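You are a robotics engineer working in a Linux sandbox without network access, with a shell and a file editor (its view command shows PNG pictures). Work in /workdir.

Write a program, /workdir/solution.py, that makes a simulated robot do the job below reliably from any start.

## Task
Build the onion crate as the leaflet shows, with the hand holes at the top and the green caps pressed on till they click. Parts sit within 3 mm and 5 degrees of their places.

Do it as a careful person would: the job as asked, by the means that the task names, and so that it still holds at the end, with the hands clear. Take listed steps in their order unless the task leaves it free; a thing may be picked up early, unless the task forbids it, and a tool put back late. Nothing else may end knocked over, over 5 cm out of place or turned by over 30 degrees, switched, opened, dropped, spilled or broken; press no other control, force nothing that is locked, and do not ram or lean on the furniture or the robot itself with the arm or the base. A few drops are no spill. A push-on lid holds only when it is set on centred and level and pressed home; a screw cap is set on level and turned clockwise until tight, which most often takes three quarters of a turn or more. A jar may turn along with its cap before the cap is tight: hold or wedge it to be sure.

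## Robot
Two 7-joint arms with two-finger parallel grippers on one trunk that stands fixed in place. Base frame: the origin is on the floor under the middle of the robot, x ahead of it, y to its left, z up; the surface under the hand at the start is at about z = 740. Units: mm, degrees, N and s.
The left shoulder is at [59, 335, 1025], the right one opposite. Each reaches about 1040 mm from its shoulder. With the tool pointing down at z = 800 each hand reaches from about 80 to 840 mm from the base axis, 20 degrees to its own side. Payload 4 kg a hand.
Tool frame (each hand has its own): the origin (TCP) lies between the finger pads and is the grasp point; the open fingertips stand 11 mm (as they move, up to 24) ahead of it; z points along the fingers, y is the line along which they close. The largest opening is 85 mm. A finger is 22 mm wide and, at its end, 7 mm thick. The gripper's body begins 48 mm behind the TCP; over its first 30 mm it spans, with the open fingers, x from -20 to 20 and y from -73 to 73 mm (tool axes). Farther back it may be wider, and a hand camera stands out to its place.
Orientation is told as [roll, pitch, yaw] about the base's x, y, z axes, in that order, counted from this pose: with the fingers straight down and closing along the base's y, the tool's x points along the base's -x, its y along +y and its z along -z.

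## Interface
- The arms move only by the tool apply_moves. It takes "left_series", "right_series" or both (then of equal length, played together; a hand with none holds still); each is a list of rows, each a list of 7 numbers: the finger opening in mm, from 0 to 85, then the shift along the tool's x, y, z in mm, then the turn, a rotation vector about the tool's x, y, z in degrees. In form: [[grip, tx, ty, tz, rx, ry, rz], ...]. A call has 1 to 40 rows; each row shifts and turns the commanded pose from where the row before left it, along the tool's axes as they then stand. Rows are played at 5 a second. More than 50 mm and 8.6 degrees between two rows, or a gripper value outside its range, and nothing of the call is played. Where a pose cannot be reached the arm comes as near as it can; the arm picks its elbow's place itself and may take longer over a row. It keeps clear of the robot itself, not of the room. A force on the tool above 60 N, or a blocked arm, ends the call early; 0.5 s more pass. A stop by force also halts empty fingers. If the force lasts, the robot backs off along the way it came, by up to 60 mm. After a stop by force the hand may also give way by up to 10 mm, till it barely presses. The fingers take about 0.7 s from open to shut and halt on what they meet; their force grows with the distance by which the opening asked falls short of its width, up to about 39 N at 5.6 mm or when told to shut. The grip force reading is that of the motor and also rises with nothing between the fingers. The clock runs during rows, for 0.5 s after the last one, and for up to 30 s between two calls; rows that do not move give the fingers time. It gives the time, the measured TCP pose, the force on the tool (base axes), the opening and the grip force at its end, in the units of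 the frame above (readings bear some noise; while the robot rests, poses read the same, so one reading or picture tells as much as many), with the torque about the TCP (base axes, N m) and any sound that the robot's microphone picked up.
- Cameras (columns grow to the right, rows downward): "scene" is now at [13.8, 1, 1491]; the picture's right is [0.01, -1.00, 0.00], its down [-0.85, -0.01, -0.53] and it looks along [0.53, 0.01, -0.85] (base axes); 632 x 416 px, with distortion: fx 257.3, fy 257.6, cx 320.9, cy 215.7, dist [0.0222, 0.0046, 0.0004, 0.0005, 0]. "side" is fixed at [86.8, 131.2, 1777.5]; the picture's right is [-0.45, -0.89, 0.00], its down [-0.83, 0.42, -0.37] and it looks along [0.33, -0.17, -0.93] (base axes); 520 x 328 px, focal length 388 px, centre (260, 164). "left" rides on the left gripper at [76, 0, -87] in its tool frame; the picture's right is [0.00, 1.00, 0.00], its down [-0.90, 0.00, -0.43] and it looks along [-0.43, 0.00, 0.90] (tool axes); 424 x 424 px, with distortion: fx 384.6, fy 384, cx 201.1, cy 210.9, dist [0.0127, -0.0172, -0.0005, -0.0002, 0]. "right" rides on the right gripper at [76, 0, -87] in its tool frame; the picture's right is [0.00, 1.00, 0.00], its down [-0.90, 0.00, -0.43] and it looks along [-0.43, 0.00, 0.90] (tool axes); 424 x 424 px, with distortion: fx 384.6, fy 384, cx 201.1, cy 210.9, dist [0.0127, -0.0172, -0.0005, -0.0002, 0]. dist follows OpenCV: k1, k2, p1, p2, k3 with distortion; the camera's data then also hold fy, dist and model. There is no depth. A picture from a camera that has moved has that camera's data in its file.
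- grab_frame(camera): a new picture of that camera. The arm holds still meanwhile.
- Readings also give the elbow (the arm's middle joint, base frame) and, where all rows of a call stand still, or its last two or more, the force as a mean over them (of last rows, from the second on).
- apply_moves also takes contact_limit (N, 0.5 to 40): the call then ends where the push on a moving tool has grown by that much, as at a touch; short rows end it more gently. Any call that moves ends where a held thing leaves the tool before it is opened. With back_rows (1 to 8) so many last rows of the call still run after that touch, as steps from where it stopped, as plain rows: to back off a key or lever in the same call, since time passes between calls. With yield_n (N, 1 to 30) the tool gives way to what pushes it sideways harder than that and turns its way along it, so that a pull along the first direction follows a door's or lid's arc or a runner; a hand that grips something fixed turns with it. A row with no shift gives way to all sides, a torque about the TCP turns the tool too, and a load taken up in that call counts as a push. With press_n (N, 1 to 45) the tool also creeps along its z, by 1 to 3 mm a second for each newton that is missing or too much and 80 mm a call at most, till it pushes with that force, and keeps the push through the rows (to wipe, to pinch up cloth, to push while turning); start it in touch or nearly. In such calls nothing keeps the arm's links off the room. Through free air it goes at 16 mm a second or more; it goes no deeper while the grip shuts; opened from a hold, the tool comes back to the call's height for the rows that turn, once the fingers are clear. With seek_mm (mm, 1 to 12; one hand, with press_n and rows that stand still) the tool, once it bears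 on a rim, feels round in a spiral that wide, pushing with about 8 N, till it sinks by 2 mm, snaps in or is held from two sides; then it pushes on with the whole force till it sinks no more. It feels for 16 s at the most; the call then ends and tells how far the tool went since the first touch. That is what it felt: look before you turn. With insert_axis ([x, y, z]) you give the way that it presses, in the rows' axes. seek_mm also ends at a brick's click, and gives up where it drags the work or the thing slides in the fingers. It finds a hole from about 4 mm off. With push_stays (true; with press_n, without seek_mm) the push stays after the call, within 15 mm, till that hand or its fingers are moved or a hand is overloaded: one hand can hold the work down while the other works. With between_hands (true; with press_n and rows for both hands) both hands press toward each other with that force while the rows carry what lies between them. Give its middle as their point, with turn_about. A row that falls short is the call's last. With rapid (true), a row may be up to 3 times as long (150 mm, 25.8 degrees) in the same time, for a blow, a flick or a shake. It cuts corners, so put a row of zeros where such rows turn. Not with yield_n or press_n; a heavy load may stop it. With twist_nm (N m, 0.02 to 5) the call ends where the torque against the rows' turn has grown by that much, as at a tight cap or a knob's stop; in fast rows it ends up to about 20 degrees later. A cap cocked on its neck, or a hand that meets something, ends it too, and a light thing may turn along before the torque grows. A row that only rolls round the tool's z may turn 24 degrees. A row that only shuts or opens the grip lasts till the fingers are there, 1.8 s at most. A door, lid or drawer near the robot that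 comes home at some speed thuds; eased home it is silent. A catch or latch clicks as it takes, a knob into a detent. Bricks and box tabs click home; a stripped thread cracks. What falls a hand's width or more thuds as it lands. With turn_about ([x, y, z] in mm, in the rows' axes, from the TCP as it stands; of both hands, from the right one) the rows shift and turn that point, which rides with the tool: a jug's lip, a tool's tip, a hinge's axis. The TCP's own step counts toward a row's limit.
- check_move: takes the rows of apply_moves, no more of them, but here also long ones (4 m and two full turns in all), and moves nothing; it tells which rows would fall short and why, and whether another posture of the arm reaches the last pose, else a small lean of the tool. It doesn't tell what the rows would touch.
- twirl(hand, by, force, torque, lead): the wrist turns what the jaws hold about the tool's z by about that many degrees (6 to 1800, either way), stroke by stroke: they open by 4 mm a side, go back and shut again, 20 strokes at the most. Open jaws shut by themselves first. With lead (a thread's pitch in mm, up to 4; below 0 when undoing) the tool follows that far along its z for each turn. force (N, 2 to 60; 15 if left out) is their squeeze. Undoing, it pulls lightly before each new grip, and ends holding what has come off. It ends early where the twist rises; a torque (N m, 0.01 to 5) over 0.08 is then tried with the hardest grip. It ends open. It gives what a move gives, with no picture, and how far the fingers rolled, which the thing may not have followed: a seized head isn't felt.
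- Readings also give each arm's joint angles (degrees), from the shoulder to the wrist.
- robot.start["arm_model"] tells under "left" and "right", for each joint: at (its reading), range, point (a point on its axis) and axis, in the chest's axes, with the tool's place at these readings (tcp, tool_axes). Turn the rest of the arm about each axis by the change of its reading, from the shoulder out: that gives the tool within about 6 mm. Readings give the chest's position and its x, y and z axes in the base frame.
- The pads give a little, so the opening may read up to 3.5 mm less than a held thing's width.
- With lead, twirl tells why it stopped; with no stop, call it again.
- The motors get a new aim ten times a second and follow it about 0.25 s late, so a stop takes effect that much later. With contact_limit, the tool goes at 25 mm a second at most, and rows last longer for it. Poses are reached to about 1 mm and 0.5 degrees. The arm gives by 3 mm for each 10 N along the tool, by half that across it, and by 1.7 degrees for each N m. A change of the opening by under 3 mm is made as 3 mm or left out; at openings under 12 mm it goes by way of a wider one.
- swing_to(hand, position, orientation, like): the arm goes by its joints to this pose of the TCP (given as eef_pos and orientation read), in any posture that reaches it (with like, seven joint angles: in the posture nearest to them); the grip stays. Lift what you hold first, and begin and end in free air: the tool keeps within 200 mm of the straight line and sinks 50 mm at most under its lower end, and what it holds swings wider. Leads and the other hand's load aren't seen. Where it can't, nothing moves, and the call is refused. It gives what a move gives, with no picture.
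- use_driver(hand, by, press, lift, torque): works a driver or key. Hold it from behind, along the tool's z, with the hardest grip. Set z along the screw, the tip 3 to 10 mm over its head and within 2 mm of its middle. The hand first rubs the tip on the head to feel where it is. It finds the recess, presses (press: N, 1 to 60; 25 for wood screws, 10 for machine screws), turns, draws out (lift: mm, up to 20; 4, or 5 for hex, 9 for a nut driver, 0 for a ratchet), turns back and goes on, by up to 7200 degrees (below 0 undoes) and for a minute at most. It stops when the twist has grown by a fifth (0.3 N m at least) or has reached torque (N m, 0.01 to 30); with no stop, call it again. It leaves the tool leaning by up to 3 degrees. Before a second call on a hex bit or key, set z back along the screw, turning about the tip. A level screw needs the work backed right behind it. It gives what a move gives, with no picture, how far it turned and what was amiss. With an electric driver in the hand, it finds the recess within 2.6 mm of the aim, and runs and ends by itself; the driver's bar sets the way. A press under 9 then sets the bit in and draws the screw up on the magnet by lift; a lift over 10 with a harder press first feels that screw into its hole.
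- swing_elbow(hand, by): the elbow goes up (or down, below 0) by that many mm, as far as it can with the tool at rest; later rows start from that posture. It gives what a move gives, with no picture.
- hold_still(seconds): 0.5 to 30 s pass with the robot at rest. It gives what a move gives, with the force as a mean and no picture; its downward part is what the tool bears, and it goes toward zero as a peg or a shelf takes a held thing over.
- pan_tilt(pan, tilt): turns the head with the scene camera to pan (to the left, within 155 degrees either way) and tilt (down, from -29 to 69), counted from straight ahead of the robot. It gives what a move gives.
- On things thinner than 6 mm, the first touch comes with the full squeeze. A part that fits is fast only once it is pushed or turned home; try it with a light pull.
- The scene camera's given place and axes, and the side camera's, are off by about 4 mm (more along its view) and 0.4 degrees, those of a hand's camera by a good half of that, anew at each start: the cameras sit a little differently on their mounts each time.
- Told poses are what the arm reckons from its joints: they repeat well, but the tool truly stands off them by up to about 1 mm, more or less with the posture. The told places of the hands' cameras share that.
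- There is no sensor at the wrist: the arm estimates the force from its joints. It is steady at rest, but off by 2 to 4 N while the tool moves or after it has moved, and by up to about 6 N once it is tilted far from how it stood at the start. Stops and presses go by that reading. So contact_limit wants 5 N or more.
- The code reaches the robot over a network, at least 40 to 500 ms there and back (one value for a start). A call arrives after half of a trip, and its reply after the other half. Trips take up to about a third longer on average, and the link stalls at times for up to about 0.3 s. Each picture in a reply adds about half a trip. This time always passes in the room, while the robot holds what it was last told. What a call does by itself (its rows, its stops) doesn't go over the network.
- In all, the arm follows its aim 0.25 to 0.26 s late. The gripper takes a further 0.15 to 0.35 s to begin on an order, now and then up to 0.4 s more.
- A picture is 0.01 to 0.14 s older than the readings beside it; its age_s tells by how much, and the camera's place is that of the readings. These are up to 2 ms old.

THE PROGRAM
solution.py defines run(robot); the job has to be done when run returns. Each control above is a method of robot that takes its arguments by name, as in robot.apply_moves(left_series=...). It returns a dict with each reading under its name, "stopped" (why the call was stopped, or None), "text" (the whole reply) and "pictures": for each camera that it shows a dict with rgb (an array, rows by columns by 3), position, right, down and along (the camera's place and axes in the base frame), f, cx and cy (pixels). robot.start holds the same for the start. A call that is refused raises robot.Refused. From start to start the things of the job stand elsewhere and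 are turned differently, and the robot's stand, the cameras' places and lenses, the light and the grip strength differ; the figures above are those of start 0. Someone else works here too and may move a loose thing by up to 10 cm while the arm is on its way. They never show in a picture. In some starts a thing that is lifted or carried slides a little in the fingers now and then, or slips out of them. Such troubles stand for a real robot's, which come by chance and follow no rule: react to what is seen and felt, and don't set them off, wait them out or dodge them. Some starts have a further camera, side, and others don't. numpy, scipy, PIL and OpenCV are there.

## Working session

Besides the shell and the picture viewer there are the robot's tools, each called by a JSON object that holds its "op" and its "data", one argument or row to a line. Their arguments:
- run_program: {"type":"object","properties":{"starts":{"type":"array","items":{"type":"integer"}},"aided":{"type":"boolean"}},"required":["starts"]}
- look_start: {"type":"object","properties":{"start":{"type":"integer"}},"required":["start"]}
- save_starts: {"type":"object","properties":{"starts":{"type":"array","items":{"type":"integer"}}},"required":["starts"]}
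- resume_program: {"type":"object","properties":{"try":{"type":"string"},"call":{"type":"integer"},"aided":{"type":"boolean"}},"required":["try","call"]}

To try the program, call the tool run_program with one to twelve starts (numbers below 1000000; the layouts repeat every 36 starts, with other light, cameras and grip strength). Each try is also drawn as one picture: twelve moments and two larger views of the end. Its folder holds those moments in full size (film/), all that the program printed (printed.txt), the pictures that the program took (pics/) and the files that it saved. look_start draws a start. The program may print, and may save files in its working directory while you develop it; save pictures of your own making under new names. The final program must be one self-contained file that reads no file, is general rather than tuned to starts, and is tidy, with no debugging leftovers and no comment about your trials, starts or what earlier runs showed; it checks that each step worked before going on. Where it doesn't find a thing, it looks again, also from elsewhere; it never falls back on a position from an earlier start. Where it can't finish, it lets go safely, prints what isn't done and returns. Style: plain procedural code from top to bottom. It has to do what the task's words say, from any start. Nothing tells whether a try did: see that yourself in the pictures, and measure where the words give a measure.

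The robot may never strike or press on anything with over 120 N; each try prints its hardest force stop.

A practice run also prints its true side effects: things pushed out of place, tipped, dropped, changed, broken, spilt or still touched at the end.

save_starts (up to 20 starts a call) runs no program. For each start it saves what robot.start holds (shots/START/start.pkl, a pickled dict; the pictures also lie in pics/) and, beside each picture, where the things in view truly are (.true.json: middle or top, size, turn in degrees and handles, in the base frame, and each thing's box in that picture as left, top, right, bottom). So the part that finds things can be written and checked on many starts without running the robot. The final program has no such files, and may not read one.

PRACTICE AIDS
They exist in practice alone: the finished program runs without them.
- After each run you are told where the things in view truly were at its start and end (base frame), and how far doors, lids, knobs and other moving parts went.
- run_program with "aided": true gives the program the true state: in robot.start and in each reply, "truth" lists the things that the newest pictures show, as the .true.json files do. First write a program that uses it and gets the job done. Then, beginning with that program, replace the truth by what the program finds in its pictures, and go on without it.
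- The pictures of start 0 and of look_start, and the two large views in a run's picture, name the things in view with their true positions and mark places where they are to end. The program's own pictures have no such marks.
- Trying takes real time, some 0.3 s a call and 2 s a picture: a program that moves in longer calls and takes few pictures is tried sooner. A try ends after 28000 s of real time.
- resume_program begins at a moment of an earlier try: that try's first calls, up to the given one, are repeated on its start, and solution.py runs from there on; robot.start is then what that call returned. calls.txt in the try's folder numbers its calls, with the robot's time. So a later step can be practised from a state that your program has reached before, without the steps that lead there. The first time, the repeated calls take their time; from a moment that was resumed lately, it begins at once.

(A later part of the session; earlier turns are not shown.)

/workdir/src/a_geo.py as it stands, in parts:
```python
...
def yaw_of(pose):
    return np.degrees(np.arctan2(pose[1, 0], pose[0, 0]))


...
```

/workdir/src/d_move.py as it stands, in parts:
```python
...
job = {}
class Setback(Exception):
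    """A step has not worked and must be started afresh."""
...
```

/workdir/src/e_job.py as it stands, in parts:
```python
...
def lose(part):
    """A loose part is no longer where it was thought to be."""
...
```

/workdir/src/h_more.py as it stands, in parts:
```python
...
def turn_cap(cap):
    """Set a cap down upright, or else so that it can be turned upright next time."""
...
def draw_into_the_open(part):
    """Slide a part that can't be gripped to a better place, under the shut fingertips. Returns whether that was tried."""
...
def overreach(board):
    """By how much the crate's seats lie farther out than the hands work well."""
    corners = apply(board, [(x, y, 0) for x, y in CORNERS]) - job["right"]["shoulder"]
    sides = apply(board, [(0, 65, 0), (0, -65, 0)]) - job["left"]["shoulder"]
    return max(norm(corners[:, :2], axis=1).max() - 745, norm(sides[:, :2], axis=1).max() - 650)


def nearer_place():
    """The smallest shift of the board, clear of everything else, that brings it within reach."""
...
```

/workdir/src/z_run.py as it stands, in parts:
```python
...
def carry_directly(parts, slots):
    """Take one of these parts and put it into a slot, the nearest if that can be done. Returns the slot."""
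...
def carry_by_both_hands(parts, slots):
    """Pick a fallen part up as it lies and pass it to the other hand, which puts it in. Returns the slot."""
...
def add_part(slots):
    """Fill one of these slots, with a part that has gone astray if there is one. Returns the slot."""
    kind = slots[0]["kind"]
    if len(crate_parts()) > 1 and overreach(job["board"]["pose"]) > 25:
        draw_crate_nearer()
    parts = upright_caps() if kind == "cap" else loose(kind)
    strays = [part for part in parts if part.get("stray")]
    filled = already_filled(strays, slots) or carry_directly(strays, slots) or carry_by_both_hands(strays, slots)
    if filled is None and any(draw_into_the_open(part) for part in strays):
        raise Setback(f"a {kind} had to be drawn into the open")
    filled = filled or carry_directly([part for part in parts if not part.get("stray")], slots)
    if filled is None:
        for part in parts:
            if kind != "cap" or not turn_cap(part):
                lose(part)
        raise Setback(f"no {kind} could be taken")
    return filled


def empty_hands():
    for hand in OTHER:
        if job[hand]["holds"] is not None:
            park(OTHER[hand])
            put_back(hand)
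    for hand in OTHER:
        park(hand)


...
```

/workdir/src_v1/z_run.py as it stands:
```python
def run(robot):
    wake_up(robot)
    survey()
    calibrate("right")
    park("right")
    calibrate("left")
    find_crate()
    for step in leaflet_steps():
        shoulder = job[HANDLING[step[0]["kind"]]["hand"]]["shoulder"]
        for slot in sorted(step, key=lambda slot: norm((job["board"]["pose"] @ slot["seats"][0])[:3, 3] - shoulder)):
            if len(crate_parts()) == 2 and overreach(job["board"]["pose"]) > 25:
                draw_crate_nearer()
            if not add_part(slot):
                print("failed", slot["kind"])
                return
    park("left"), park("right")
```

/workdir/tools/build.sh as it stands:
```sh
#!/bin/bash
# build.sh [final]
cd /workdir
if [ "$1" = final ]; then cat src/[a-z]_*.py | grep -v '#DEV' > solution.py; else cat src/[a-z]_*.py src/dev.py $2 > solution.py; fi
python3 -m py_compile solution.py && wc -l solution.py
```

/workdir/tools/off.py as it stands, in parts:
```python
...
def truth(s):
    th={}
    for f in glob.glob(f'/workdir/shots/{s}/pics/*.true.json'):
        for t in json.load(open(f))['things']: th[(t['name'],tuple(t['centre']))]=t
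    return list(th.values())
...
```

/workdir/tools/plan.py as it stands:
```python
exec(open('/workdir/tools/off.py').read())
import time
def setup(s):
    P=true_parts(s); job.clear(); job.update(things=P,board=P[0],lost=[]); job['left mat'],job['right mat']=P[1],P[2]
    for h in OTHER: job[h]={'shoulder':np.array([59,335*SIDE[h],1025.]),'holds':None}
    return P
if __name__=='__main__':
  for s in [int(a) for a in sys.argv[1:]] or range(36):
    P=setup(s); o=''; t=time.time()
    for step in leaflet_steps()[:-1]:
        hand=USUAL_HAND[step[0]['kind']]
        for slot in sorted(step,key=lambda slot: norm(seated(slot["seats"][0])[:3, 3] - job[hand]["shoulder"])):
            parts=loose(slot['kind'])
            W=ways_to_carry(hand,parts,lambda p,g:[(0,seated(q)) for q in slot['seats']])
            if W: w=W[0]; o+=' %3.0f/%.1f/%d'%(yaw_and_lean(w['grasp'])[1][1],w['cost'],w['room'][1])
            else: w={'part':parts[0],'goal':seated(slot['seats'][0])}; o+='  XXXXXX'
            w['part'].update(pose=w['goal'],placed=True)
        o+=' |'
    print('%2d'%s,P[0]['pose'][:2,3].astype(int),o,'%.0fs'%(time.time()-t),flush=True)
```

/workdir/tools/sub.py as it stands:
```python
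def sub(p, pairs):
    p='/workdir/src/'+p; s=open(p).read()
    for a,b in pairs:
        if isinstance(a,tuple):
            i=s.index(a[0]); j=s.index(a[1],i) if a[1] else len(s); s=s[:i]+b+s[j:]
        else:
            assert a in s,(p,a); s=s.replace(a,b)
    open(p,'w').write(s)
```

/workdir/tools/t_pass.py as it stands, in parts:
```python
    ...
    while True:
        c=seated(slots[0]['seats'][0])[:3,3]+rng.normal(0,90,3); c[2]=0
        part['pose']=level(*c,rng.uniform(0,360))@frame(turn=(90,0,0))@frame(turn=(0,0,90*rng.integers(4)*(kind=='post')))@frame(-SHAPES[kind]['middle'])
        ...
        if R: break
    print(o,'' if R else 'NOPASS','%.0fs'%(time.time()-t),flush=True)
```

```bash
cd /workdir && python3 - <<'E'
exec(open('tools/sub.py').read())
sub('z_run.py',[(('    filled = filled or carry_directly([part','def empty_hands'),'''    in_racks = [part for part in parts if not part.get("stray")]
    filled = filled or carry_directly(in_racks, slots) or carry_by_both_hands(in_racks, slots)
    if filled is None:
        for part in parts if kind == "cap" else strays:
            if kind != "cap" or not turn_cap(part):
                lose(part)
        raise Setback(f"no {kind} could be taken")
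    return filled


''')])
s=open('tools/t_pass.py').read()
s=s.replace("""    print(o,'' if R""","""    if not R and not D:
        o+=' (%.0fs)'%(time.time()-t); t=time.time()
        def park(h): pass
        def touch(h,p): return False
        def let_go(h): pass
        o+=' DRAG %s'%draw_into_the_open(part)
    print(o,'' if R""").replace("rng.normal(0,90,3)","rng.normal(0,70,3)")
open('tools/t_pass.py','w').write(s)
E
(timeout 500 python3 tools/t_pass.py 1 30 > /tmp/p1.txt 2>&1 &); timeout 500 python3 tools/t_pass.py 2 30 > /tmp/p2.txt 2>&1; sleep 5; cat /tmp/p1.txt /tmp/p2.txt | cut -c1-190
```

```text
17 N6 slat at [615 160 761] board [-19 123   3]: direct [] 0s r12 pass 0 c5.4 w27 [-41  21  17] / c0.2 [14  0 27] lean 0 lift 0; rolls -105 -46  2s
15 N3 post at [510 -99 770] board [ 79 -24  12]: direct [('l', np.float64(0.9)), ('r', np.float64(2.9))] 0s l12 pass 0 c2.5 w24 [-17   0  25] / c0.0 [ 0  0 86] lean 0 lift 0; rolls -83 -95  
30 N6 slat at [398  -6 761] board [ 10 122   3]: direct [] 0s r12 pass 0 c1.3 w27 [52 21 17] / c0.3 [-15   0  27] lean 0 lift 0; rolls 31 -121  2s
2 N3 post at [570 -44 770] board [34 25 12]: direct [] 0s l12 pass 0 c3.1 w24 [16  0 54] / c0.5 [ 0  0 98] lean 0 lift 12; rolls 96 105  1s
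19 N11 slat at [377 129 751] board [-140 -101   -6]: direct [] 0s r12 pass 0 c1.7 w27 [-51  21  17] / c0.1 [ 0  0 27] lean 0 lift 0; rolls -124 -77  1s
19 N10 slat at [597 -23 743] board [ -3 128 -14]: direct [] 0s r1 pass 0 c5.7 w27 [-70  19  17] / c0.1 [ 0  0 27] lean 0 lift 0; rolls -105 -59  1s
DRAG right post [90.  0.  0.] 0 82 (np.float64(90.0), array([0., 0.]))
33 N0 post at [605 -99 760] board [173  85   2]: direct [] 0s l2 r4 (104s) DRAG True NOPASS 6s
7 N8 slat at [734   2 743] board [  0 203 -14]: direct [] 0s r12 pass 0 c2.0 w27 [32 23 17] / c0.2 [-14   0  27] lean 0 lift 0; rolls 17 -131  2s
30 N3 post at [301 165 770] board [136 -30  12]: direct [] 0s l9 pass 2 c3.1 w24 [-23   0  24] / c0.0 [ 0  0 86] lean 0 lift 0; rolls 54 -3  8s
26 N11 slat at [411  91 751] board [ -60 -169   -6]: direct [] 0s r12 pass 0 c1.3 w27 [52 21 17] / c0.1 [ 0  0 27] lean 0 lift 0; rolls 31 -118  1s
30 N7 slat at [428 168 761] board [ 11 -55   3]: direct [] 0s r12 pass 0 c1.8 w27 [48 22 17] / c0.4 [-15   0  35] lean 0 lift 8; rolls -124 -122  2s
10 N5 end board at [355 172 751] board [-206 -160   -6]: direct [] 0s l12 pass 0 c0.1 w66 [ 2 16 32] / c1.3 [-35   0  97] lean 0 lift 16; rolls 6 25  5s
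27 N0 post at [580 -86 770] board [108  98  12]: direct [('r', np.float64(2.3))] 0s l12 pass 0 c2.5 w24 [  0 -16  25] / c0.0 [ 0  0 86] lean 0 lift 0; rolls -83 104  1s
3 N8 slat at [781 100 743] board [-16 237 -14]: direct [] 0s r12 pass 0 c2.3 w27 [-35  23  17] / c0.2 [15  0 27] lean 0 lift 0; rolls -105 -23  2s
6 N1 post at [602  47 770] board [-39  36  12]: direct [('l', np.float64(0.9)), ('l', np.float64(0.9)), ('r', np.float64(0.9))] 1s l12 pass 0 c2.4 w24 [16  0 24] / c0.1 [ 0  0 87] lean 10 li
9 N0 post at [509 151 770] board [-17   7  12]: direct [('l', np.float64(2.2)), ('l', np.float64(5.0)), ('l', np.float64(2.2))] 0s l12 pass 0 c2.4 w24 [ 0 16 25] / c0.0 [ 0  0 86] lean 0 lif
22 N0 post at [621 -32 770] board [53 57 12]: direct [('l', np.float64(0.9)), ('l', np.float64(0.9)), ('l', np.float64(5.2)), ('r', np.float64(1.7)), ('r', np.float64(1.7))] 0s l12 pass 0 c2
21 N9 slat at [350 223 761] board [155 -91   3]: direct [] 0s r8 pass 0 c1.4 w27 [48 22 17] / c0.2 [-15   0  27] lean 0 lift 0; rolls -105 1  2s
15 N5 end board at [550  14 761] board [-34  15   3]: direct [] 0s l12 pass 0 c0.4 w66 [ 0 14 32] / c1.6 [-36   0 105] lean 0 lift 24; rolls -31 98  4s
29 N8 slat at [712 104 743] board [-43 178 -14]: direct [] 0s r0 l12 pass 0 c1.8 w27 [55 22 17] / c0.1 [ 0  0 27] lean 0 lift 0; rolls -24 120  1s
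34 N9 slat at [323 -29 743] board [  18 -259  -14]: direct [] 0s r12 pass 0 c1.7 w27 [-52  21  17] / c0.1 [ 0  0 27] lean 0 lift 0; rolls 31 -90  1s
DRAG left end board [ 15.   -25.98   0.  ] 0 33 (np.float64(59.99999999999999), array([-0., 45.]))
3 N5 end board at [622 186 761] board [-107   80    3]: direct [] 0s l0 r0 (3s) DRAG True NOPASS 8s
21 N7 slat at [485 192 761] board [ 17 -83   3]: direct [] 0s r12 pass 0 c4.0 w27 [-41  23  17] / c1.8 [47  0 37] lean 9 lift 8; rolls -105 40  4s
33 N11 slat at [324 -14 751] board [  92 -197   -6]: direct [] 0s r12 pass 0 c1.3 w27 [-51  21  16] / c0.1 [ 0  0 27] lean 0 lift 0; rolls 31 -90  1s
33 N4 end board at [571 -43 761] board [117  50   3]: direct [] 0s l11 pass 0 c2.0 w16 [-15  24  93] / c1.1 [35  0 83] lean 10 lift 0; rolls -9 -118  11s
0 N6 slat at [626 -27 761] board [57 91  3]: direct [] 0s r12 pass 0 c1.7 w27 [52 21 17] / c0.2 [-14   0  27] lean 0 lift 0; rolls -124 -113  2s
28 N6 slat at [688   8 761] board [ 33 123   3]: direct [] 0s r12 pass 0 c2.6 w27 [-41  23  16] / c1.6 [47  0 29] lean 9 lift 0; rolls -105 40  6s
20 N6 slat at [608  16 761] board [-11  58   3]: direct [] 0s r12 pass 0 c1.6 w27 [48 22 16] / c0.2 [-2  0 29] lean 10 lift 0; rolls -107 -57  2s
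1 N4 end board at [ 319 -141  751] board [ 168 -175   -6]: direct [] 0s l12 pass 0 c0.4 w66 [ 0 14 33] / c1.6 [-36   0 105] lean 0 lift 24; rolls 6 13  9s
16 N0 post at [ 658 -207  760] board [131 163   2]: direct [('l', np.float64(1.3)), ('l', np.float64(1.3)), ('r', np.float64(2.0)), ('r', np.float64(8.2)), ('r', np.float64(4.5))] 0s l12 pas
33 N5 end board at [555 148 761] board [-74  31   3]: direct [] 0s l7 pass 0 c0.6 w66 [ 2 17 33] / c2.3 [-22   0 108] lean 29 lift 24; rolls 107 89  4s
31 N0 post at [559 -35 770] board [44  0 12]: direct [('l', np.float64(3.6)), ('l', np.float64(1.2)), ('l', np.float64(1.2)), ('r', np.float64(0.9)), ('r', np.float64(7.7)), ('r', np.float64
25 N6 slat at [635  88 751] board [-47 150  -6]: direct [] 0s r12 pass 0 c3.0 w27 [38 22 17] / c0.2 [-14   0  27] lean 0 lift 0; rolls -105 -135  3s
5 N9 slat at [387  33 743] board [  31 -140  -14]: direct [] 0s r12 pass 0 c1.7 w27 [-51  21  17] / c0.1 [ 0  0 27] lean 0 lift 0; rolls 31 -90  1s
13 N4 end board at [476 -20 761] board [ 70 -93   3]: direct [] 0s l12 pass 0 c0.4 w66 [-10  16  33] / c0.9 [24  0 91] lean 9 lift 8; rolls -31 124  4s
32 N8 slat at [661 140 751] board [-100  165   -6]: direct [] 0s r0 l12 pass 0 c1.4 w27 [48 22 16] / c0.2 [-2  0 29] lean 9 lift 0; rolls 9 -24  2s
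24 N1 post at [571 115 770] board [-42  40  12]: direct [('l', np.float64(5.5)), ('l', np.float64(6.7)), ('l', np.float64(0.9))] 1s l12 pass 0 c2.4 w24 [ 0 16 25] / c0.0 [ 0  0 86] lean 0 li
23 N7 slat at [324 -95 743] board [   7 -175  -14]: direct [] 0s r12 pass 0 c1.8 w27 [-48  22  17] / c0.2 [ 2  0 29] lean 9 lift 0; rolls -132 120  1s
```

```bash
cd /workdir && cat > /tmp/t.py <<'E'
__name__='x'
exec(open('/workdir/tools/plan.py').read())
for s in range(36):
    P=setup(s); b=job['board']['pose']
    caps=[(np.array(t['centre']).astype(int).tolist(),t['tilt']) for t in truth(s) if t['name']=='ball cap']
    print(s,b[:2,3].astype(int),int(yaw_of(b)),'over',int(overreach(b)),nearer_place()[:2] if overreach(b)>25 else '',[c[1] for c in caps])
E
python3 /tmp/t.py; cat > /tmp/x.py <<'E'
DROP = {"post": 0.15, "end board": 0.25, "slat": 0.12, "rail": 0.25, "cap": 0.0, "rows": (8, 50)}
_persist = persist
def persist(action, attempts):
    return _persist(action, attempts[:5])
E
tools/build.sh dev /tmp/x.py
```

```text
0 [535  30] -90 over -28  [0]
1 [479  42] -85 over -64  [0]
2 [585 -20] -90 over 39 [-40.  10.] [0]
3 [545  76] -88 over 8  [106]
4 [524  17] -93 over -30  [0]
5 [524  79] -84 over -6  [0]
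6 [631 142] -177 over 122 [-70. -60.] [0]
7 [532 -19] -84 over -9  [0]
8 [518  54] -163 over -20  [0]
9 [503 133] -85 over 19  [0]
10 [677 -16] -84 over 114 [-140.    0.] [0]
11 [635 130] -90 over 112 [-120.    0.] [0]
12 [481  67] -4 over -42  [0]
13 [648  82] -75 over 77 [-100.  -10.] [0]
14 [529 -11] 2 over -23  [0]
15 [535 -20] -90 over -2  [0]
16 [622 -77] -93 over 102 [-120.   10.] [0]
17 [493 133] -86 over 13  [0]
18 [549  35] -86 over -17  [0]
19 [469 -18] -94 over -55  [0]
20 [591  -6] -89 over 36 [-40.  10.] [0]
21 [488 107] 170 over -14  [0]
22 [589  -4] -85 over 31 [-30.  20.] [0]
23 [498 -70] -84 over -7  [0]
24 [590  84] -91 over 49 [-60. -10.] [0]
25 [489  29] -85 over -66  [106]
26 [582  34] -89 over 10  [0]
27 [490  28] -94 over -61  [0]
28 [624  35] -87 over 46 [-60.   0.] [0]
29 [541  40] -83 over -22  [0]
30 [430 112] 170 over -53  [0]
31 [ 557 -109] 17 over 73 [-40.  60.] [0]
32 [503  29] -86 over -55  [0]
33 [573  85] -91 over 37 [-50. -10.] [0]
34 [656  44] -80 over 67 [-80. -10.] [0]
35 [626 125] -12 over 102 [-60. -20.] [0]
2167 solution.py
```

{"op": "run_program", "data": {
  "starts": [6,16,25,31,35,21],
  "aided": true
}}

```text
start 6: the program ran to its end; ended at 631 s after 280 calls; force stops 0; side effects: none; picture: runs/020_start6/film.png
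truly, at the start (base frame, mm): bottom board middle [631.0, 142.0, 749.0], turned -177.0 degrees; slat middle [460.0, 412.0, 765.0], turned -93.0 degrees; slat middle [498.0, 410.0, 765.0], turned -93.0 degrees; slat middle [536.0, 408.0, 765.0], turned -93.0 degrees; slat middle [574.0, 407.0, 765.0], turned -93.0 degrees; slat middle [612.0, 405.0, 765.0], turned -93.0 degrees; slat middle [650.0, 403.0, 765.0], turned -93.0 degrees; top rail middle [682.0, 401.0, 761.0], turned -93.0 degrees; top rail middle [730.0, 399.0, 761.0], turned -93.0 degrees; corner post middle [562.0, -65.0, 820.0], turned -90.0 degrees; corner post middle [562.0, -129.0, 820.0], turned -90.0 degrees; corner post middle [563.0, -193.0, 820.0], turned -90.0 degrees; corner post middle [563.0, -257.0, 820.0], turned -90.0 degrees; end board middle [642.0, -160.0, 799.0], turned -90.0 degrees; end board middle [707.0, -160.0, 799.0], turned -90.0 degrees; ball cap middle [512.0, -35.0, 759.0], turned 77.0 degrees
truly, at the end (base frame, mm): bottom board middle [561.0, 84.0, 749.0], turned -176.0 degrees; slat middle [460.0, 412.0, 765.0], turned -93.0 degrees; slat middle [498.0, 410.0, 765.0], turned -93.0 degrees; slat middle [536.0, 408.0, 765.0], turned -93.0 degrees; slat middle [574.0, 407.0, 765.0], turned -93.0 degrees; slat middle [612.0, 405.0, 765.0], turned -93.0 degrees; slat middle [650.0, 403.0, 765.0], turned -93.0 degrees; top rail middle [682.0, 401.0, 761.0], turned -93.0 degrees; top rail middle [730.0, 399.0, 761.0], turned -93.0 degrees; corner post middle [452.0, 142.0, 812.0], turned -87.0 degrees; corner post middle [562.0, -129.0, 820.0], turned -90.0 degrees; corner post middle [708.0, -64.0, 760.0], turned 96.0 degrees; corner post middle [461.0, 12.0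, 812.0], turned 4.0 degrees; end board middle [642.0, -160.0, 799.0], turned -90.0 degrees; end board middle [707.0, -160.0, 799.0], turned -90.0 degrees; ball cap middle [512.0, -35.0, 759.0], turned 77.0 degrees
Setback: the post slipped from the fingers
Setback: the post could not be passed on
Setback: the post could not be passed on
Setback: the post could not be passed on
Setback: the post could not be passed on
Not done: 2 x post, 2 x end board, 2 x slat, 2 x slat, 2 x slat, 2 x rail, 4 x cap

start 16: the program ran to its end; ended at 1190 s after 731 calls; force stops 0; side effects: none; picture: runs/020_start16/film.png
truly, at the start (base frame, mm): bottom board middle [622.0, -77.0, 749.0], turned -93.0 degrees; slat middle [410.0, 220.0, 765.0], turned -90.0 degrees; slat middle [448.0, 220.0, 765.0], turned -90.0 degrees; slat middle [486.0, 220.0, 765.0], turned -90.0 degrees; slat middle [524.0, 220.0, 765.0], turned -90.0 degrees; slat middle [562.0, 220.0, 765.0], turned -90.0 degrees; slat middle [600.0, 220.0, 765.0], turned -90.0 degrees; top rail middle [632.0, 220.0, 761.0], turned -90.0 degrees; top rail middle [680.0, 220.0, 761.0], turned -90.0 degrees; corner post middle [510.0, -264.0, 820.0], turned -90.0 degrees; corner post middle [510.0, -328.0, 820.0], turned -90.0 degrees; corner post middle [510.0, -392.0, 820.0], turned -90.0 degrees; corner post middle [510.0, -456.0, 820.0], turned -90.0 degrees; end board middle [590.0, -360.0, 799.0], turned -90.0 degrees; end board middle [655.0, -360.0, 799.0], turned -90.0 degrees; ball cap middle [460.0, -266.0, 759.0], turned 146.0 degrees
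truly, at the end (base frame, mm): bottom board middle [500.0, -83.0, 749.0], turned -97.0 degrees; slat middle [565.0, -91.0, 809.0], turned 83.0 degrees; slat middle [436.0, -74.0, 843.0], turned -97.0 degrees; slat middle [436.0, -74.0, 809.0], turned -97.0 degrees; slat middle [565.0, -91.0, 775.0], turned -97.0 degrees; slat middle [436.0, -74.0, 775.0], turned 83.0 degrees; slat middle [565.0, -90.0, 843.0], turned -97.0 degrees; top rail middle [564.0, -91.0, 866.0], turned -97.0 degrees; top rail middle [436.0, -74.0, 866.0], turned -97.0 degrees; corner post middle [423.0, -179.0, 812.0], turned -7.0 degrees; corner post middle [552.0, -195.0, 812.0], turned 83.0 degrees; corner post middle [449.0, 30.0, 812.0], turned -97.0 degrees; corner post middle [578.0, 13.0, 812.0], turned 173.0 degrees; end board middle [513.0, 22.0, 809.0], turned 173.0 degrees; end board middle [488.0, -187.0, 809.0], turned -7.0 degrees; ball cap middle [578.0, 13.0, 883.0], turned 84.0 degrees
Setback: the rail slipped from the fingers
Setback: the rail slipped from the fingers
The crate is built.

start 25: the program ran to its end; ended at 418 s after 181 calls; force stops 0; side effects: none; picture: runs/020_start25/film.png
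truly, at the start (base frame, mm): bottom board middle [489.0, 29.0, 749.0], turned -85.0 degrees; slat middle [310.0, 320.0, 765.0], turned -90.0 degrees; slat middle [348.0, 320.0, 765.0], turned -90.0 degrees; slat middle [386.0, 320.0, 765.0], turned -90.0 degrees; slat middle [424.0, 320.0, 765.0], turned -90.0 degrees; slat middle [462.0, 320.0, 765.0], turned -90.0 degrees; slat middle [500.0, 320.0, 765.0], turned -90.0 degrees; top rail middle [532.0, 320.0, 761.0], turned -90.0 degrees; top rail middle [580.0, 320.0, 761.0], turned -90.0 degrees; corner post middle [410.0, -164.0, 820.0], turned -90.0 degrees; corner post middle [410.0, -228.0, 820.0], turned -90.0 degrees; corner post middle [410.0, -292.0, 820.0], turned -90.0 degrees; corner post middle [410.0, -356.0, 820.0], turned -90.0 degrees; end board middle [490.0, -260.0, 799.0], turned -90.0 degrees; end board middle [555.0, -260.0, 799.0], turned -90.0 degrees; ball cap middle [358.0, -90.0, 752.0], turned 60.0 degrees
truly, at the end (base frame, mm): bottom board middle [489.0, 29.0, 749.0], turned -85.0 degrees; slat middle [310.0, 320.0, 765.0], turned -90.0 degrees; slat middle [348.0, 320.0, 765.0], turned -90.0 degrees; slat middle [386.0, 320.0, 765.0], turned -90.0 degrees; slat middle [424.0, 320.0, 765.0], turned -90.0 degrees; slat middle [462.0, 320.0, 765.0], turned -90.0 degrees; slat middle [500.0, 320.0, 765.0], turned -90.0 degrees; top rail middle [532.0, 320.0, 761.0], turned -90.0 degrees; top rail middle [580.0, 320.0, 761.0], turned -90.0 degrees; corner post middle [410.0, -164.0, 820.0], turned -89.0 degrees; corner post middle [467.0, -215.0, 760.0], turned -178.0 degrees; corner post middle [445.0, -274.0, 760.0], turned 3.0 degrees; corner post middle [410.0, -356.0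, 820.0], turned -90.0 degrees; end board middle [496.0, -260.0, 799.0], turned -90.0 degrees; end board middle [555.0, -260.0, 799.0], turned -90.0 degrees; ball cap middle [358.0, -90.0, 752.0], turned 60.0 degrees
Setback: the post slipped from the fingers
Setback: the post slipped from the fingers
Setback: a post had to be drawn into the open
Setback: a post had to be drawn into the open
Setback: a post had to be drawn into the open
Not done: 4 x post, 2 x end board, 2 x slat, 2 x slat, 2 x slat, 2 x rail, 4 x cap

start 31: the program ran to its end; ended at 1507 s after 798 calls; force stops 0; side effects: none; picture: runs/020_start31/film.png
truly, at the start (base frame, mm): bottom board middle [557.0, -109.0, 749.0], turned 17.0 degrees; slat middle [410.0, 211.0, 765.0], turned -87.0 degrees; slat middle [448.0, 213.0, 765.0], turned -87.0 degrees; slat middle [486.0, 215.0, 765.0], turned -87.0 degrees; slat middle [524.0, 216.0, 765.0], turned -87.0 degrees; slat middle [562.0, 218.0, 765.0], turned -87.0 degrees; slat middle [600.0, 220.0, 765.0], turned -87.0 degrees; top rail middle [632.0, 221.0, 761.0], turned -87.0 degrees; top rail middle [680.0, 223.0, 761.0], turned -87.0 degrees; corner post middle [497.0, -287.0, 820.0], turned -89.0 degrees; corner post middle [498.0, -351.0, 820.0], turned -89.0 degrees; corner post middle [498.0, -415.0, 820.0], turned -89.0 degrees; corner post middle [499.0, -479.0, 820.0], turned -89.0 degrees; end board middle [578.0, -382.0, 799.0], turned -89.0 degrees; end board middle [643.0, -381.0, 799.0], turned -89.0 degrees; ball cap middle [448.0, -295.0, 759.0], turned -38.0 degrees
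truly, at the end (base frame, mm): bottom board middle [526.0, -58.0, 749.0], turned 12.0 degrees; slat middle [512.0, 5.0, 843.0], turned -168.0 degrees; slat middle [539.0, -122.0, 809.0], turned -168.0 degrees; slat middle [512.0, 5.0, 809.0], turned -168.0 degrees; slat middle [540.0, -122.0, 775.0], turned 12.0 degrees; slat middle [512.0, 5.0, 775.0], turned -168.0 degrees; slat middle [539.0, -122.0, 843.0], turned 12.0 degrees; top rail middle [539.0, -122.0, 866.0], turned -168.0 degrees; top rail middle [512.0, 5.0, 866.0], turned -168.0 degrees; corner post middle [642.0, -100.0, 812.0], turned 102.0 degrees; corner post middle [615.0, 27.0, 812.0], turned -169.0 degrees; corner post middle [437.0, -144.0, 812.0], turned 12.0 degrees; corner post middle [409.0, -17.0, 812.0], turned -79.0 degrees; end board middle [423.0, -81.0, 809.0], turned -78.0 degrees; end board middle [628.0, -37.0, 809.0], turned 102.0 degrees; ball cap middle [615.0, 27.0, 883.0], turned 150.0 degrees
Setback: the end board slipped from the fingers
Setback: the slat slipped from the fingers
Setback: the cap is not in its seat
The crate is built.

start 35: the program ran to its end; ended at 1920 s after 994 calls; force stops 0; side effects: none; picture: runs/020_start35/film.png
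truly, at the start (base frame, mm): bottom board middle [626.0, 125.0, 749.0], turned -12.0 degrees; slat middle [462.0, 413.0, 765.0], turned -89.0 degrees; slat middle [500.0, 413.0, 765.0], turned -89.0 degrees; slat middle [538.0, 414.0, 765.0], turned -89.0 degrees; slat middle [576.0, 414.0, 765.0], turned -89.0 degrees; slat middle [614.0, 415.0, 765.0], turned -89.0 degrees; slat middle [652.0, 415.0, 765.0], turned -89.0 degrees; top rail middle [684.0, 415.0, 761.0], turned -89.0 degrees; top rail middle [732.0, 416.0, 761.0], turned -89.0 degrees; corner post middle [559.0, -58.0, 820.0], turned -90.0 degrees; corner post middle [558.0, -122.0, 820.0], turned -90.0 degrees; corner post middle [558.0, -186.0, 820.0], turned -90.0 degrees; corner post middle [558.0, -250.0, 820.0], turned -90.0 degrees; end board middle [638.0, -154.0, 799.0], turned -90.0 degrees; end board middle [703.0, -154.0, 799.0], turned -90.0 degrees; ball cap middle [520.0, -16.0, 759.0], turned -24.0 degrees
truly, at the end (base frame, mm): bottom board middle [558.0, 62.0, 749.0], turned 0.0 degrees; slat middle [559.0, -4.0, 809.0], turned 0.0 degrees; slat middle [559.0, -3.0, 775.0], turned 180.0 degrees; slat middle [559.0, -4.0, 843.0], turned 0.0 degrees; slat middle [558.0, 127.0, 809.0], turned 0.0 degrees; slat middle [558.0, 127.0, 775.0], turned -180.0 degrees; slat middle [559.0, 127.0, 843.0], turned 0.0 degrees; top rail middle [558.0, 127.0, 866.0], turned 0.0 degrees; top rail middle [558.0, -4.0, 866.0], turned -180.0 degrees; corner post middle [453.0, -3.0, 812.0], turned 0.0 degrees; corner post middle [663.0, 127.0, 812.0], turned 180.0 degrees; corner post middle [663.0, -3.0, 812.0], turned 90.0 degrees; corner post middle [453.0, 127.0, 812.0], turned -90.0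 degrees; end board middle [453.0, 63.0, 809.0], turned 90.0 degrees; end board middle [663.0, 62.0, 809.0], turned -90.0 degrees; ball cap middle [663.0, 127.0, 883.0], turned -16.0 degrees
Setback: the end board slipped from the fingers
Setback: the end board is not where it was
Setback: the slat slipped from the fingers
Setback: the cap slipped from the fingers
Setback: no cap could be taken
Setback: no cap could be taken
The crate is built.

start 21: the program ran to its end; ended at 1241 s after 740 calls; force stops 0; side effects: none; picture: runs/020_start21/film.png
truly, at the start (base frame, mm): bottom board middle [488.0, 107.0, 749.0], turned 170.0 degrees; slat middle [310.0, 370.0, 765.0], turned -90.0 degrees; slat middle [348.0, 370.0, 765.0], turned -90.0 degrees; slat middle [386.0, 370.0, 765.0], turned -90.0 degrees; slat middle [424.0, 370.0, 765.0], turned -90.0 degrees; slat middle [462.0, 370.0, 765.0], turned -90.0 degrees; slat middle [500.0, 370.0, 765.0], turned -90.0 degrees; top rail middle [532.0, 370.0, 761.0], turned -90.0 degrees; top rail middle [580.0, 370.0, 761.0], turned -90.0 degrees; corner post middle [399.0, -113.0, 820.0], turned -90.0 degrees; corner post middle [399.0, -177.0, 820.0], turned -90.0 degrees; corner post middle [399.0, -241.0, 820.0], turned -90.0 degrees; corner post middle [399.0, -305.0, 820.0], turned -90.0 degrees; end board middle [479.0, -209.0, 799.0], turned -90.0 degrees; end board middle [544.0, -209.0, 799.0], turned -90.0 degrees; ball cap middle [447.0, -146.0, 759.0], turned 179.0 degrees
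truly, at the end (base frame, mm): bottom board middle [488.0, 107.0, 749.0], turned 170.0 degrees; slat middle [477.0, 43.0, 843.0], turned -10.0 degrees; slat middle [476.0, 43.0, 809.0], turned -10.0 degrees; slat middle [499.0, 171.0, 809.0], turned -10.0 degrees; slat middle [477.0, 43.0, 775.0], turned 170.0 degrees; slat middle [499.0, 171.0, 775.0], turned -10.0 degrees; slat middle [499.0, 171.0, 843.0], turned -10.0 degrees; top rail middle [476.0, 43.0, 866.0], turned -10.0 degrees; top rail middle [499.0, 170.0, 866.0], turned -10.0 degrees; corner post middle [396.0, 189.0, 812.0], turned -100.0 degrees; corner post middle [373.0, 61.0, 812.0], turned -9.0 degrees; corner post middle [603.0, 153.0, 812.0], turned 170.0 degrees; corner post middle [580.0, 24.0, 812.0], turned 79.0 degrees; end board middle [385.0, 126.0, 809.0], turned 80.0 degrees; end board middle [591.0, 89.0, 809.0], turned -100.0 degrees; ball cap middle [603.0, 153.0, 883.0], turned 79.0 degrees
Setback: the end board slipped from the fingers
Setback: the cap is not in its seat
The crate is built.
```

```bash
cd /workdir; for s in 6 25; do echo "=== $s"; awk '/INJECTED|STOP/{f=1} f' runs/020_start$s/log.txt | grep -vE "view (left|right)|stray|check " | cut -c1-210 | head -70; done
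```

```text
=== 6
 213.3 INJECTED drop of post [625.9, -68.6, 1023.0] on board [  53.68 -156.47  265.  ] thud
 219.6    NEW heard thud
 219.6    STOP the held thing left the tool; the commanded pose is now the measured one
 219.6 SETBACK the post slipped from the fingers
 238.6 board [-1.69  0.03  0.   -0.   -0.   -0.  ] 0.92 292.86 [560.58  84.01 758.     0.    -0.     3.69]
 262.0 stock 0.9 [('p', np.float64(0.92), 422), ('e', np.float64(0.94), 534), ('e', np.float64(0.9), 575), ('s', np.float64(0.0), 0), ('s', np.float64(0.8), 8), ('s', np.float64(0.53), 6), ('s', np.float64(0.28
 262.0    round [  0.   -43.73 -37.68   6.23]
 262.0 FOUND post [712.95 -61.   760.12] on board [  86.33 -152.89    1.91  -65.66   72.1   -68.5 ] (array([-1.95, -1.  , -0.12]), 137.0, 90)
 262.0 draw 32.67 [0. 0. 0.] 32.67
 262.0 PASS right 3.52 (2.6, 18) [  0.   -23.78  24.36] 24 taker 0.11 (10.0, 0) [ 0.73 -0.   87.77] [ 0. 10.]
 276.1 take post [ 0.31 -0.01 -0.23  0.   -0.06 -0.  ] found 0.87 170 lag [0.06 0.03 0.57] (array([-1.73, -0.75, -0.12]), 137.0, 90)
 282.4 gripped True 24.4 [0.2, -0.9, 1.1]
 288.0 held out [-0.28  0.26 -0.05 -2.81  0.15  0.01] 0.81 125 24.0
 293.5    NEW left hand out of reach, approached as far as the arm can row 16 (row 16: joint 6 at its end (1 is at the shoulder); short by 15.0 mm and 8.0 degrees)
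 301.6    NEW left hand out of reach, approached as far as the arm can row 16 (row 16: joint 6 at its end (1 is at the shoulder); short by 14.0 mm and 7.0 degrees)
 304.6    NEW left hand out of reach, approached as far as the arm can row 1 (row 1: joint 6 at its end (1 is at the shoulder); short by 9.0 mm and 1.0 degrees)
 308.6 SETBACK the post could not be passed on
 319.8   push 175.46 7 stopped [  -1.8    0.2 -172.2] [0.5, -0.2, 0.2]
 333.1 board [-1.84 -0.17  0.   -0.   -0.   -0.15] 0.91 296.36 [560.49  83.81 758.     0.    -0.     3.68]
 354.7 stock 0.96 [('p', np.float64(0.91), 506), ('e', np.float64(0.98), 513), ('e', np.float64(0.9), 585), ('s', np.float64(0.0), 0), ('s', np.float64(0.0), 0), ('s', np.float64(0.0), 0), ('s', np.float64(0.0)
 354.7    round [  0.   -41.75 -52.87 -10.6 ]
 354.7 FOUND post [712.12 -61.01 759.94] on board [  85.4  -152.6     1.74    2.11   89.77   -1.4 ] (array([-1.12,  0.01,  0.06]), 100.0, 90)
 354.7 draw 32.56 [0. 0. 0.] 32.56
 354.7 PASS left 6.21 (4.6, 18) [-23.78   0.    24.35] 24 taker 0.45 (10.0, 0) [ 0.    1.44 88.56] [ 0. 20.]
 368.0    resync right [ 0.9 -4.9  1.  -0.   0.2  0.3]
 374.8 take post [ 0.   -0.02 -2.09  0.15 -0.01 -0.01] found 0.92 184 lag [-0.96  1.53  1.08] (array([0.96, 0.23, 0.06]), 100.0, 90)
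 381.9 gripped True 24.0 [-0.7, 0.8, 1.0]
 388.1 held out [-1.08 -0.96 -0.29  0.37  0.74  0.22] 0.87 140 24.0
 392.9    NEW right hand out of reach, approached as far as the arm can row 17 (row 17: joint 6 at its end (1 is at the shoulder); short by 11.0 mm and 6.0 degrees)
 400.8    NEW right hand out of reach, approached as far as the arm can row 16 (row 16: joint 6 at its end (1 is at the shoulder); short by 4.0 mm and 2.0 degrees)
 403.7    NEW right hand out of reach, approached as far as the arm can row 1 (row 1: joint 6 at its end (1 is at the shoulder); short by 14.0 mm and 0.0 degrees)
 407.9 SETBACK the post could not be passed on
 420.2   push 175.16 7 stopped [   0.5    1.5 -169.3] [-0.7, 0.3, -0.7]
 430.7    resync left [ 0.5  8.2  4.2  1.  -0.3 -0.4]
 434.6 board [-1.68  0.04  0.   -0.   -0.   -0.18] 0.92 293.98 [560.65  83.84 758.     0.    -0.     3.69]
 454.6 stock 0.95 [('p', np.float64(0.91), 517), ('e', np.float64(0.96), 516), ('e', np.float64(0.91), 587), ('s', np.float64(0.0), 0), ('s', np.float64(0.0), 0), ('s', np.float64(0.0), 0), ('s', np.float64(0.0
 454.6    round [  0.   -42.27 -51.57  -8.93]
 454.6 FOUND post [713.5  -58.55 759.87] on board [  86.88 -150.33    1.61    2.1    89.7    -1.16] (array([-1.5 , -0.45,  0.13]), 102.0, 90)
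 454.6 draw 32.42 [0. 0. 0.] 32.42
 454.6 PASS left 6.39 (3.7, 18) [-23.78   0.    24.38] 24 taker 0.45 (10.0, 0) [-0.    1.44 88.56] [ 0. 20.]
 476.1 take post [-0.12 -0.26 -2.29  0.21  0.1  -0.02] found 0.99 169 lag [ 0.83  1.14 -2.69] (array([0.77, 0.08, 0.12]), 102.0, 90)
 482.6 gripped True 24.0 [-0.1, -1.5, 0.2]
 489.7 held out [-1.67 -0.24  0.64  0.37  1.51  0.01] 0.9 122 24.0
 494.3    NEW right hand out of reach, approached as far as the arm can row 16 (row 16: joint 6 at its end (1 is at the shoulder); short by 6.0 mm and 4.0 degrees)
 503.1    NEW right hand out of reach, approached as far as the arm can row 17 (row 17: joint 6 at its end (1 is at the shoulder); short by 15.0 mm and 9.0 degrees)
 505.9    NEW right hand out of reach, approached as far as the arm can row 1 (row 1: joint 6 at its end (1 is at the shoulder); short by 13.0 mm and 0.0 degrees)
 509.8 SETBACK the post could not be passed on
 522.8   push 175.17 7 - [  -1.    -2.4 -174.2] [-0.8, 0.7, 2.3]
 535.3 board [-1.82  0.14  0.    0.    0.   -0.25] 0.93 293.38 [560.44  83.76 758.     0.    -0.     3.67]
 556.1 stock 0.91 [('p', np.float64(0.91), 501), ('e', np.float64(0.96), 509), ('e', np.float64(0.92), 587), ('s', np.float64(0.0), 0), ('s', np.float64(0.0), 0), ('s', np.float64(0.0), 0), ('s', np.float64(0.0
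 556.1    round [  0.   -43.33 -52.78  -9.21]
 556.1 FOUND post [712.25 -61.65 759.83] on board [  85.63 -153.39    1.76    2.42   89.89   -0.76] (array([-1.25, -0.35,  0.17]), 101.0, 90)
 556.1 draw 32.53 [0. 0. 0.] 32.53
 556.1 PASS left 6.75 (4.4, 18) [-23.77   0.    24.3 ] 24 taker 0.45 (10.0, 0) [ 0.    1.44 88.56] [ 0. 20.]
 576.7 take post [ 0.01  0.01 -2.11  0.19 -0.02 -0.01] found 0.88 189 lag [ 1.42 -3.25 -1.94] (array([ 0.85, -0.11,  0.16]), 101.0, 90)
 583.1 gripped True 24.0 [0.4, -0.6, 3.3]
 589.5 held out [-2.34 -0.85  2.62  0.08  0.14 -0.09] 0.86 139 24.0
 593.9    NEW right hand out of reach, approached as far as the arm can row 16 (row 16: joint 6 at its end (1 is at the shoulder); short by 5.0 mm and 3.0 degrees)
 601.9    NEW right hand out of reach, approached as far as the arm can row 16 (row 16: joint 6 at its end (1 is at the shoulder); short by 4.0 mm and 2.0 degrees)
 604.7    NEW right hand out of reach, approached as far as the arm can row 1 (row 1: joint 6 at its end (1 is at the shoulder); short by 14.0 mm and 0.0 degrees)
 608.7 SETBACK the post could not be passed on
 620.8   push 175.28 7 - [  -1.1    0.2 -173.9] [-1.7, 0.8, 2.4]
=== 25
  75.7 INJECTED drop of post [420.6, -167.4, 1020.6] on board [189.03 -86.45 262.6 ] thud
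  79.9    NEW heard thud
  79.9    STOP the held thing left the tool; the commanded pose is now the measured one
  79.9 SETBACK the post slipped from the fingers
  99.0 board [ 0.18 -0.18 -0.    0.   -0.    0.01] 1.0 361.43 [489.75  28.36 758.     0.    -0.   -84.89]
 119.2 stock 0.98 [('p', np.float64(0.96), 364), ('p', np.float64(0.94), 402), ('p', np.float64(0.94), 196), ('e', np.float64(0.3), 604), ('e', np.float64(0.98), 473), ('s', np.float64(0.14), 2), ('s', np.float
 119.2    round [   0.     14.55  -88.71 -103.07]
 119.2 FOUND post [ 466.43 -215.29  764.3 ] on board [295.13 -54.94   6.32  16.68 -90.33 -34.44] (array([-0.43, -0.71,  0.7 ]), 173.0, 90)
 119.2    round [  0.   -43.13]
 151.5 stock 0.98 [('p', np.float64(0.93), 495), ('p', np.float64(0.91), 505), ('p', np.float64(0.9), 407), ('p', np.float64(0.74), 878), ('e', np.float64(0.95), 651), ('s', np.float64(0.0), 0), ('s', np.float6
 151.5    round [  0.  -37.6]
 151.5 FOUND end board [ 496.04 -259.24  798.64] on board [287.6  -25.52  -9.89  -7.84   0.35  -5.  ] (array([-0.04, -0.76,  0.36]), -90.0, 8)
 151.5 WAY right post 0.0 room (7.9, 0) grasp [ 0.01  0.   86.22] [ 0.   -0.14] rolls -118 -45
 179.8 take post [0.1  0.03 0.   0.06 0.   0.12] found 0.94 206 lag [-1.47 -0.01  1.28] (array([-0.  , -0.75, -0.  ]), -90.0, 0)
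 185.8 gripped True 24.0 [0.2, -0.7, 2.7]
 187.1 INJECTED drop of post [421.4, -186.3, 1020.2] on board [209.   -86.52 262.2 ] thud
 191.5    NEW heard thud
 191.5    STOP the held thing left the tool; the commanded pose is now the measured one
 191.5 SETBACK the post slipped from the fingers
 208.8 board [ 1.    0.36 -0.    0.   -0.    0.06] 1.0 361.38 [489.66  28.53 758.     0.     0.   -84.9 ]
 228.3 stock 0.99 [('p', np.float64(0.94), 350), ('p', np.float64(0.93), 331), ('p', np.float64(0.36), 774), ('e', np.float64(0.98), 475), ('e', np.float64(0.93), 632), ('s', np.float64(0.0), 0), ('s', np.float
 228.3    round [   0.     -7.04 -108.14 -101.86]
 228.3    round [   0.     -7.04 -108.14 -101.86]
 254.2 stock 0.98 [('p', np.float64(0.94), 571), ('p', np.float64(0.92), 489), ('e', np.float64(0.98), 510), ('e', np.float64(0.95), 553), ('s', np.float64(0.0), 0), ('s', np.float64(0.0), 0), ('s', np.float64(
 254.2    round [   0.    -18.32 -114.56  -96.16]
 254.2 FOUND post [ 448.94 -277.79  770.41] on board [249.13 -71.13  20.8   60.32  86.34  57.75] (array([ 0.06, -0.21, -0.41]), 13.0, 99)
 254.2    round [  0.   -84.11 -82.76   0.75]
 254.2 FOUND post [ 467.33 -213.25  760.05] on board [294.09 -44.97   1.9   68.13 -70.86 -71.23] (array([-0.33, -0.75, -0.05]), -178.0, 90)
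 254.2 DRAG right post [  -0. -120.    0.] 0 82 (np.float64(180.0), array([  0., -15.]))
 283.9   push 50 7 stopped [ -0.2   0.2 -20.1] [-0.2, 0.8, 3.1]
 285.2    pressing [-1.0, 0.7, 6.9]
 294.7 SETBACK a post had to be drawn into the open
 301.6 board [ 1.11  0.39  0.    0.   -0.    0.21] 1.0 362.46 [489.86  28.29 758.     0.     0.   -84.89]
 320.6 stock 0.98 [('p', np.float64(0.88), 533), ('p', np.float64(0.92), 574), ('p', np.float64(0.9), 553), ('e', np.float64(0.98), 618), ('e', np.float64(0.96), 681), ('s', np.float64(0.0), 0), ('s', np.float6
 320.6    round [   0.    -99.28 -103.16   -4.5 ]
 320.6 FOUND post [ 444.64 -273.49  759.68] on board [243.68 -68.75   1.37 124.96  -0.4  125.6 ] (array([ 0.36, -0.51,  0.32]), 3.0, 90)
 320.6 DRAG right post [ 0. 60.  0.] 0 82 (np.float64(180.0), array([  0., -15.]))
 342.9   push 50 7 stopped [  0.   -0.1 -21.7] [1.2, -1.1, 2.6]
 344.1    pressing [0.5, -1.5, 5.8]
 351.4 SETBACK a post had to be drawn into the open
 358.4 board [ 1.    0.85 -0.    0.   -0.    0.06] 1.0 362.24 [489.93  28.6  758.     0.     0.   -84.9 ]
 377.4 stock 0.96 [('p', np.float64(0.94), 633), ('p', np.float64(0.89), 436), ('p', np.float64(0.94), 587), ('e', np.float64(0.98), 613), ('e', np.float64(0.94), 575), ('s', np.float64(0.0), 0), ('s', np.float
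 377.4    round [  0.   -86.52 -73.84  12.64]
 377.4 FOUND post [ 467.36 -213.97  759.81] on board [294.96 -45.22   1.36  67.94 -70.49 -71.12] (array([-0.36, -1.03,  0.19]), -177.0, 90)
 377.4 DRAG right post [ 0. 60.  0.] 0 82 (np.float64(180.0), array([  0., -15.]))
 402.3   push 50 7 stopped [  0.3  -0.2 -21. ] [1.4, 0.2, 3.2]
 403.6    pressing [0.7, -0.1, 6.6]
 410.9 SETBACK a post had to be drawn into the open
 418.2    home right [-28.1, 10.9, 1.6, 87.9, -0.3, 81.4, 119.5]
```

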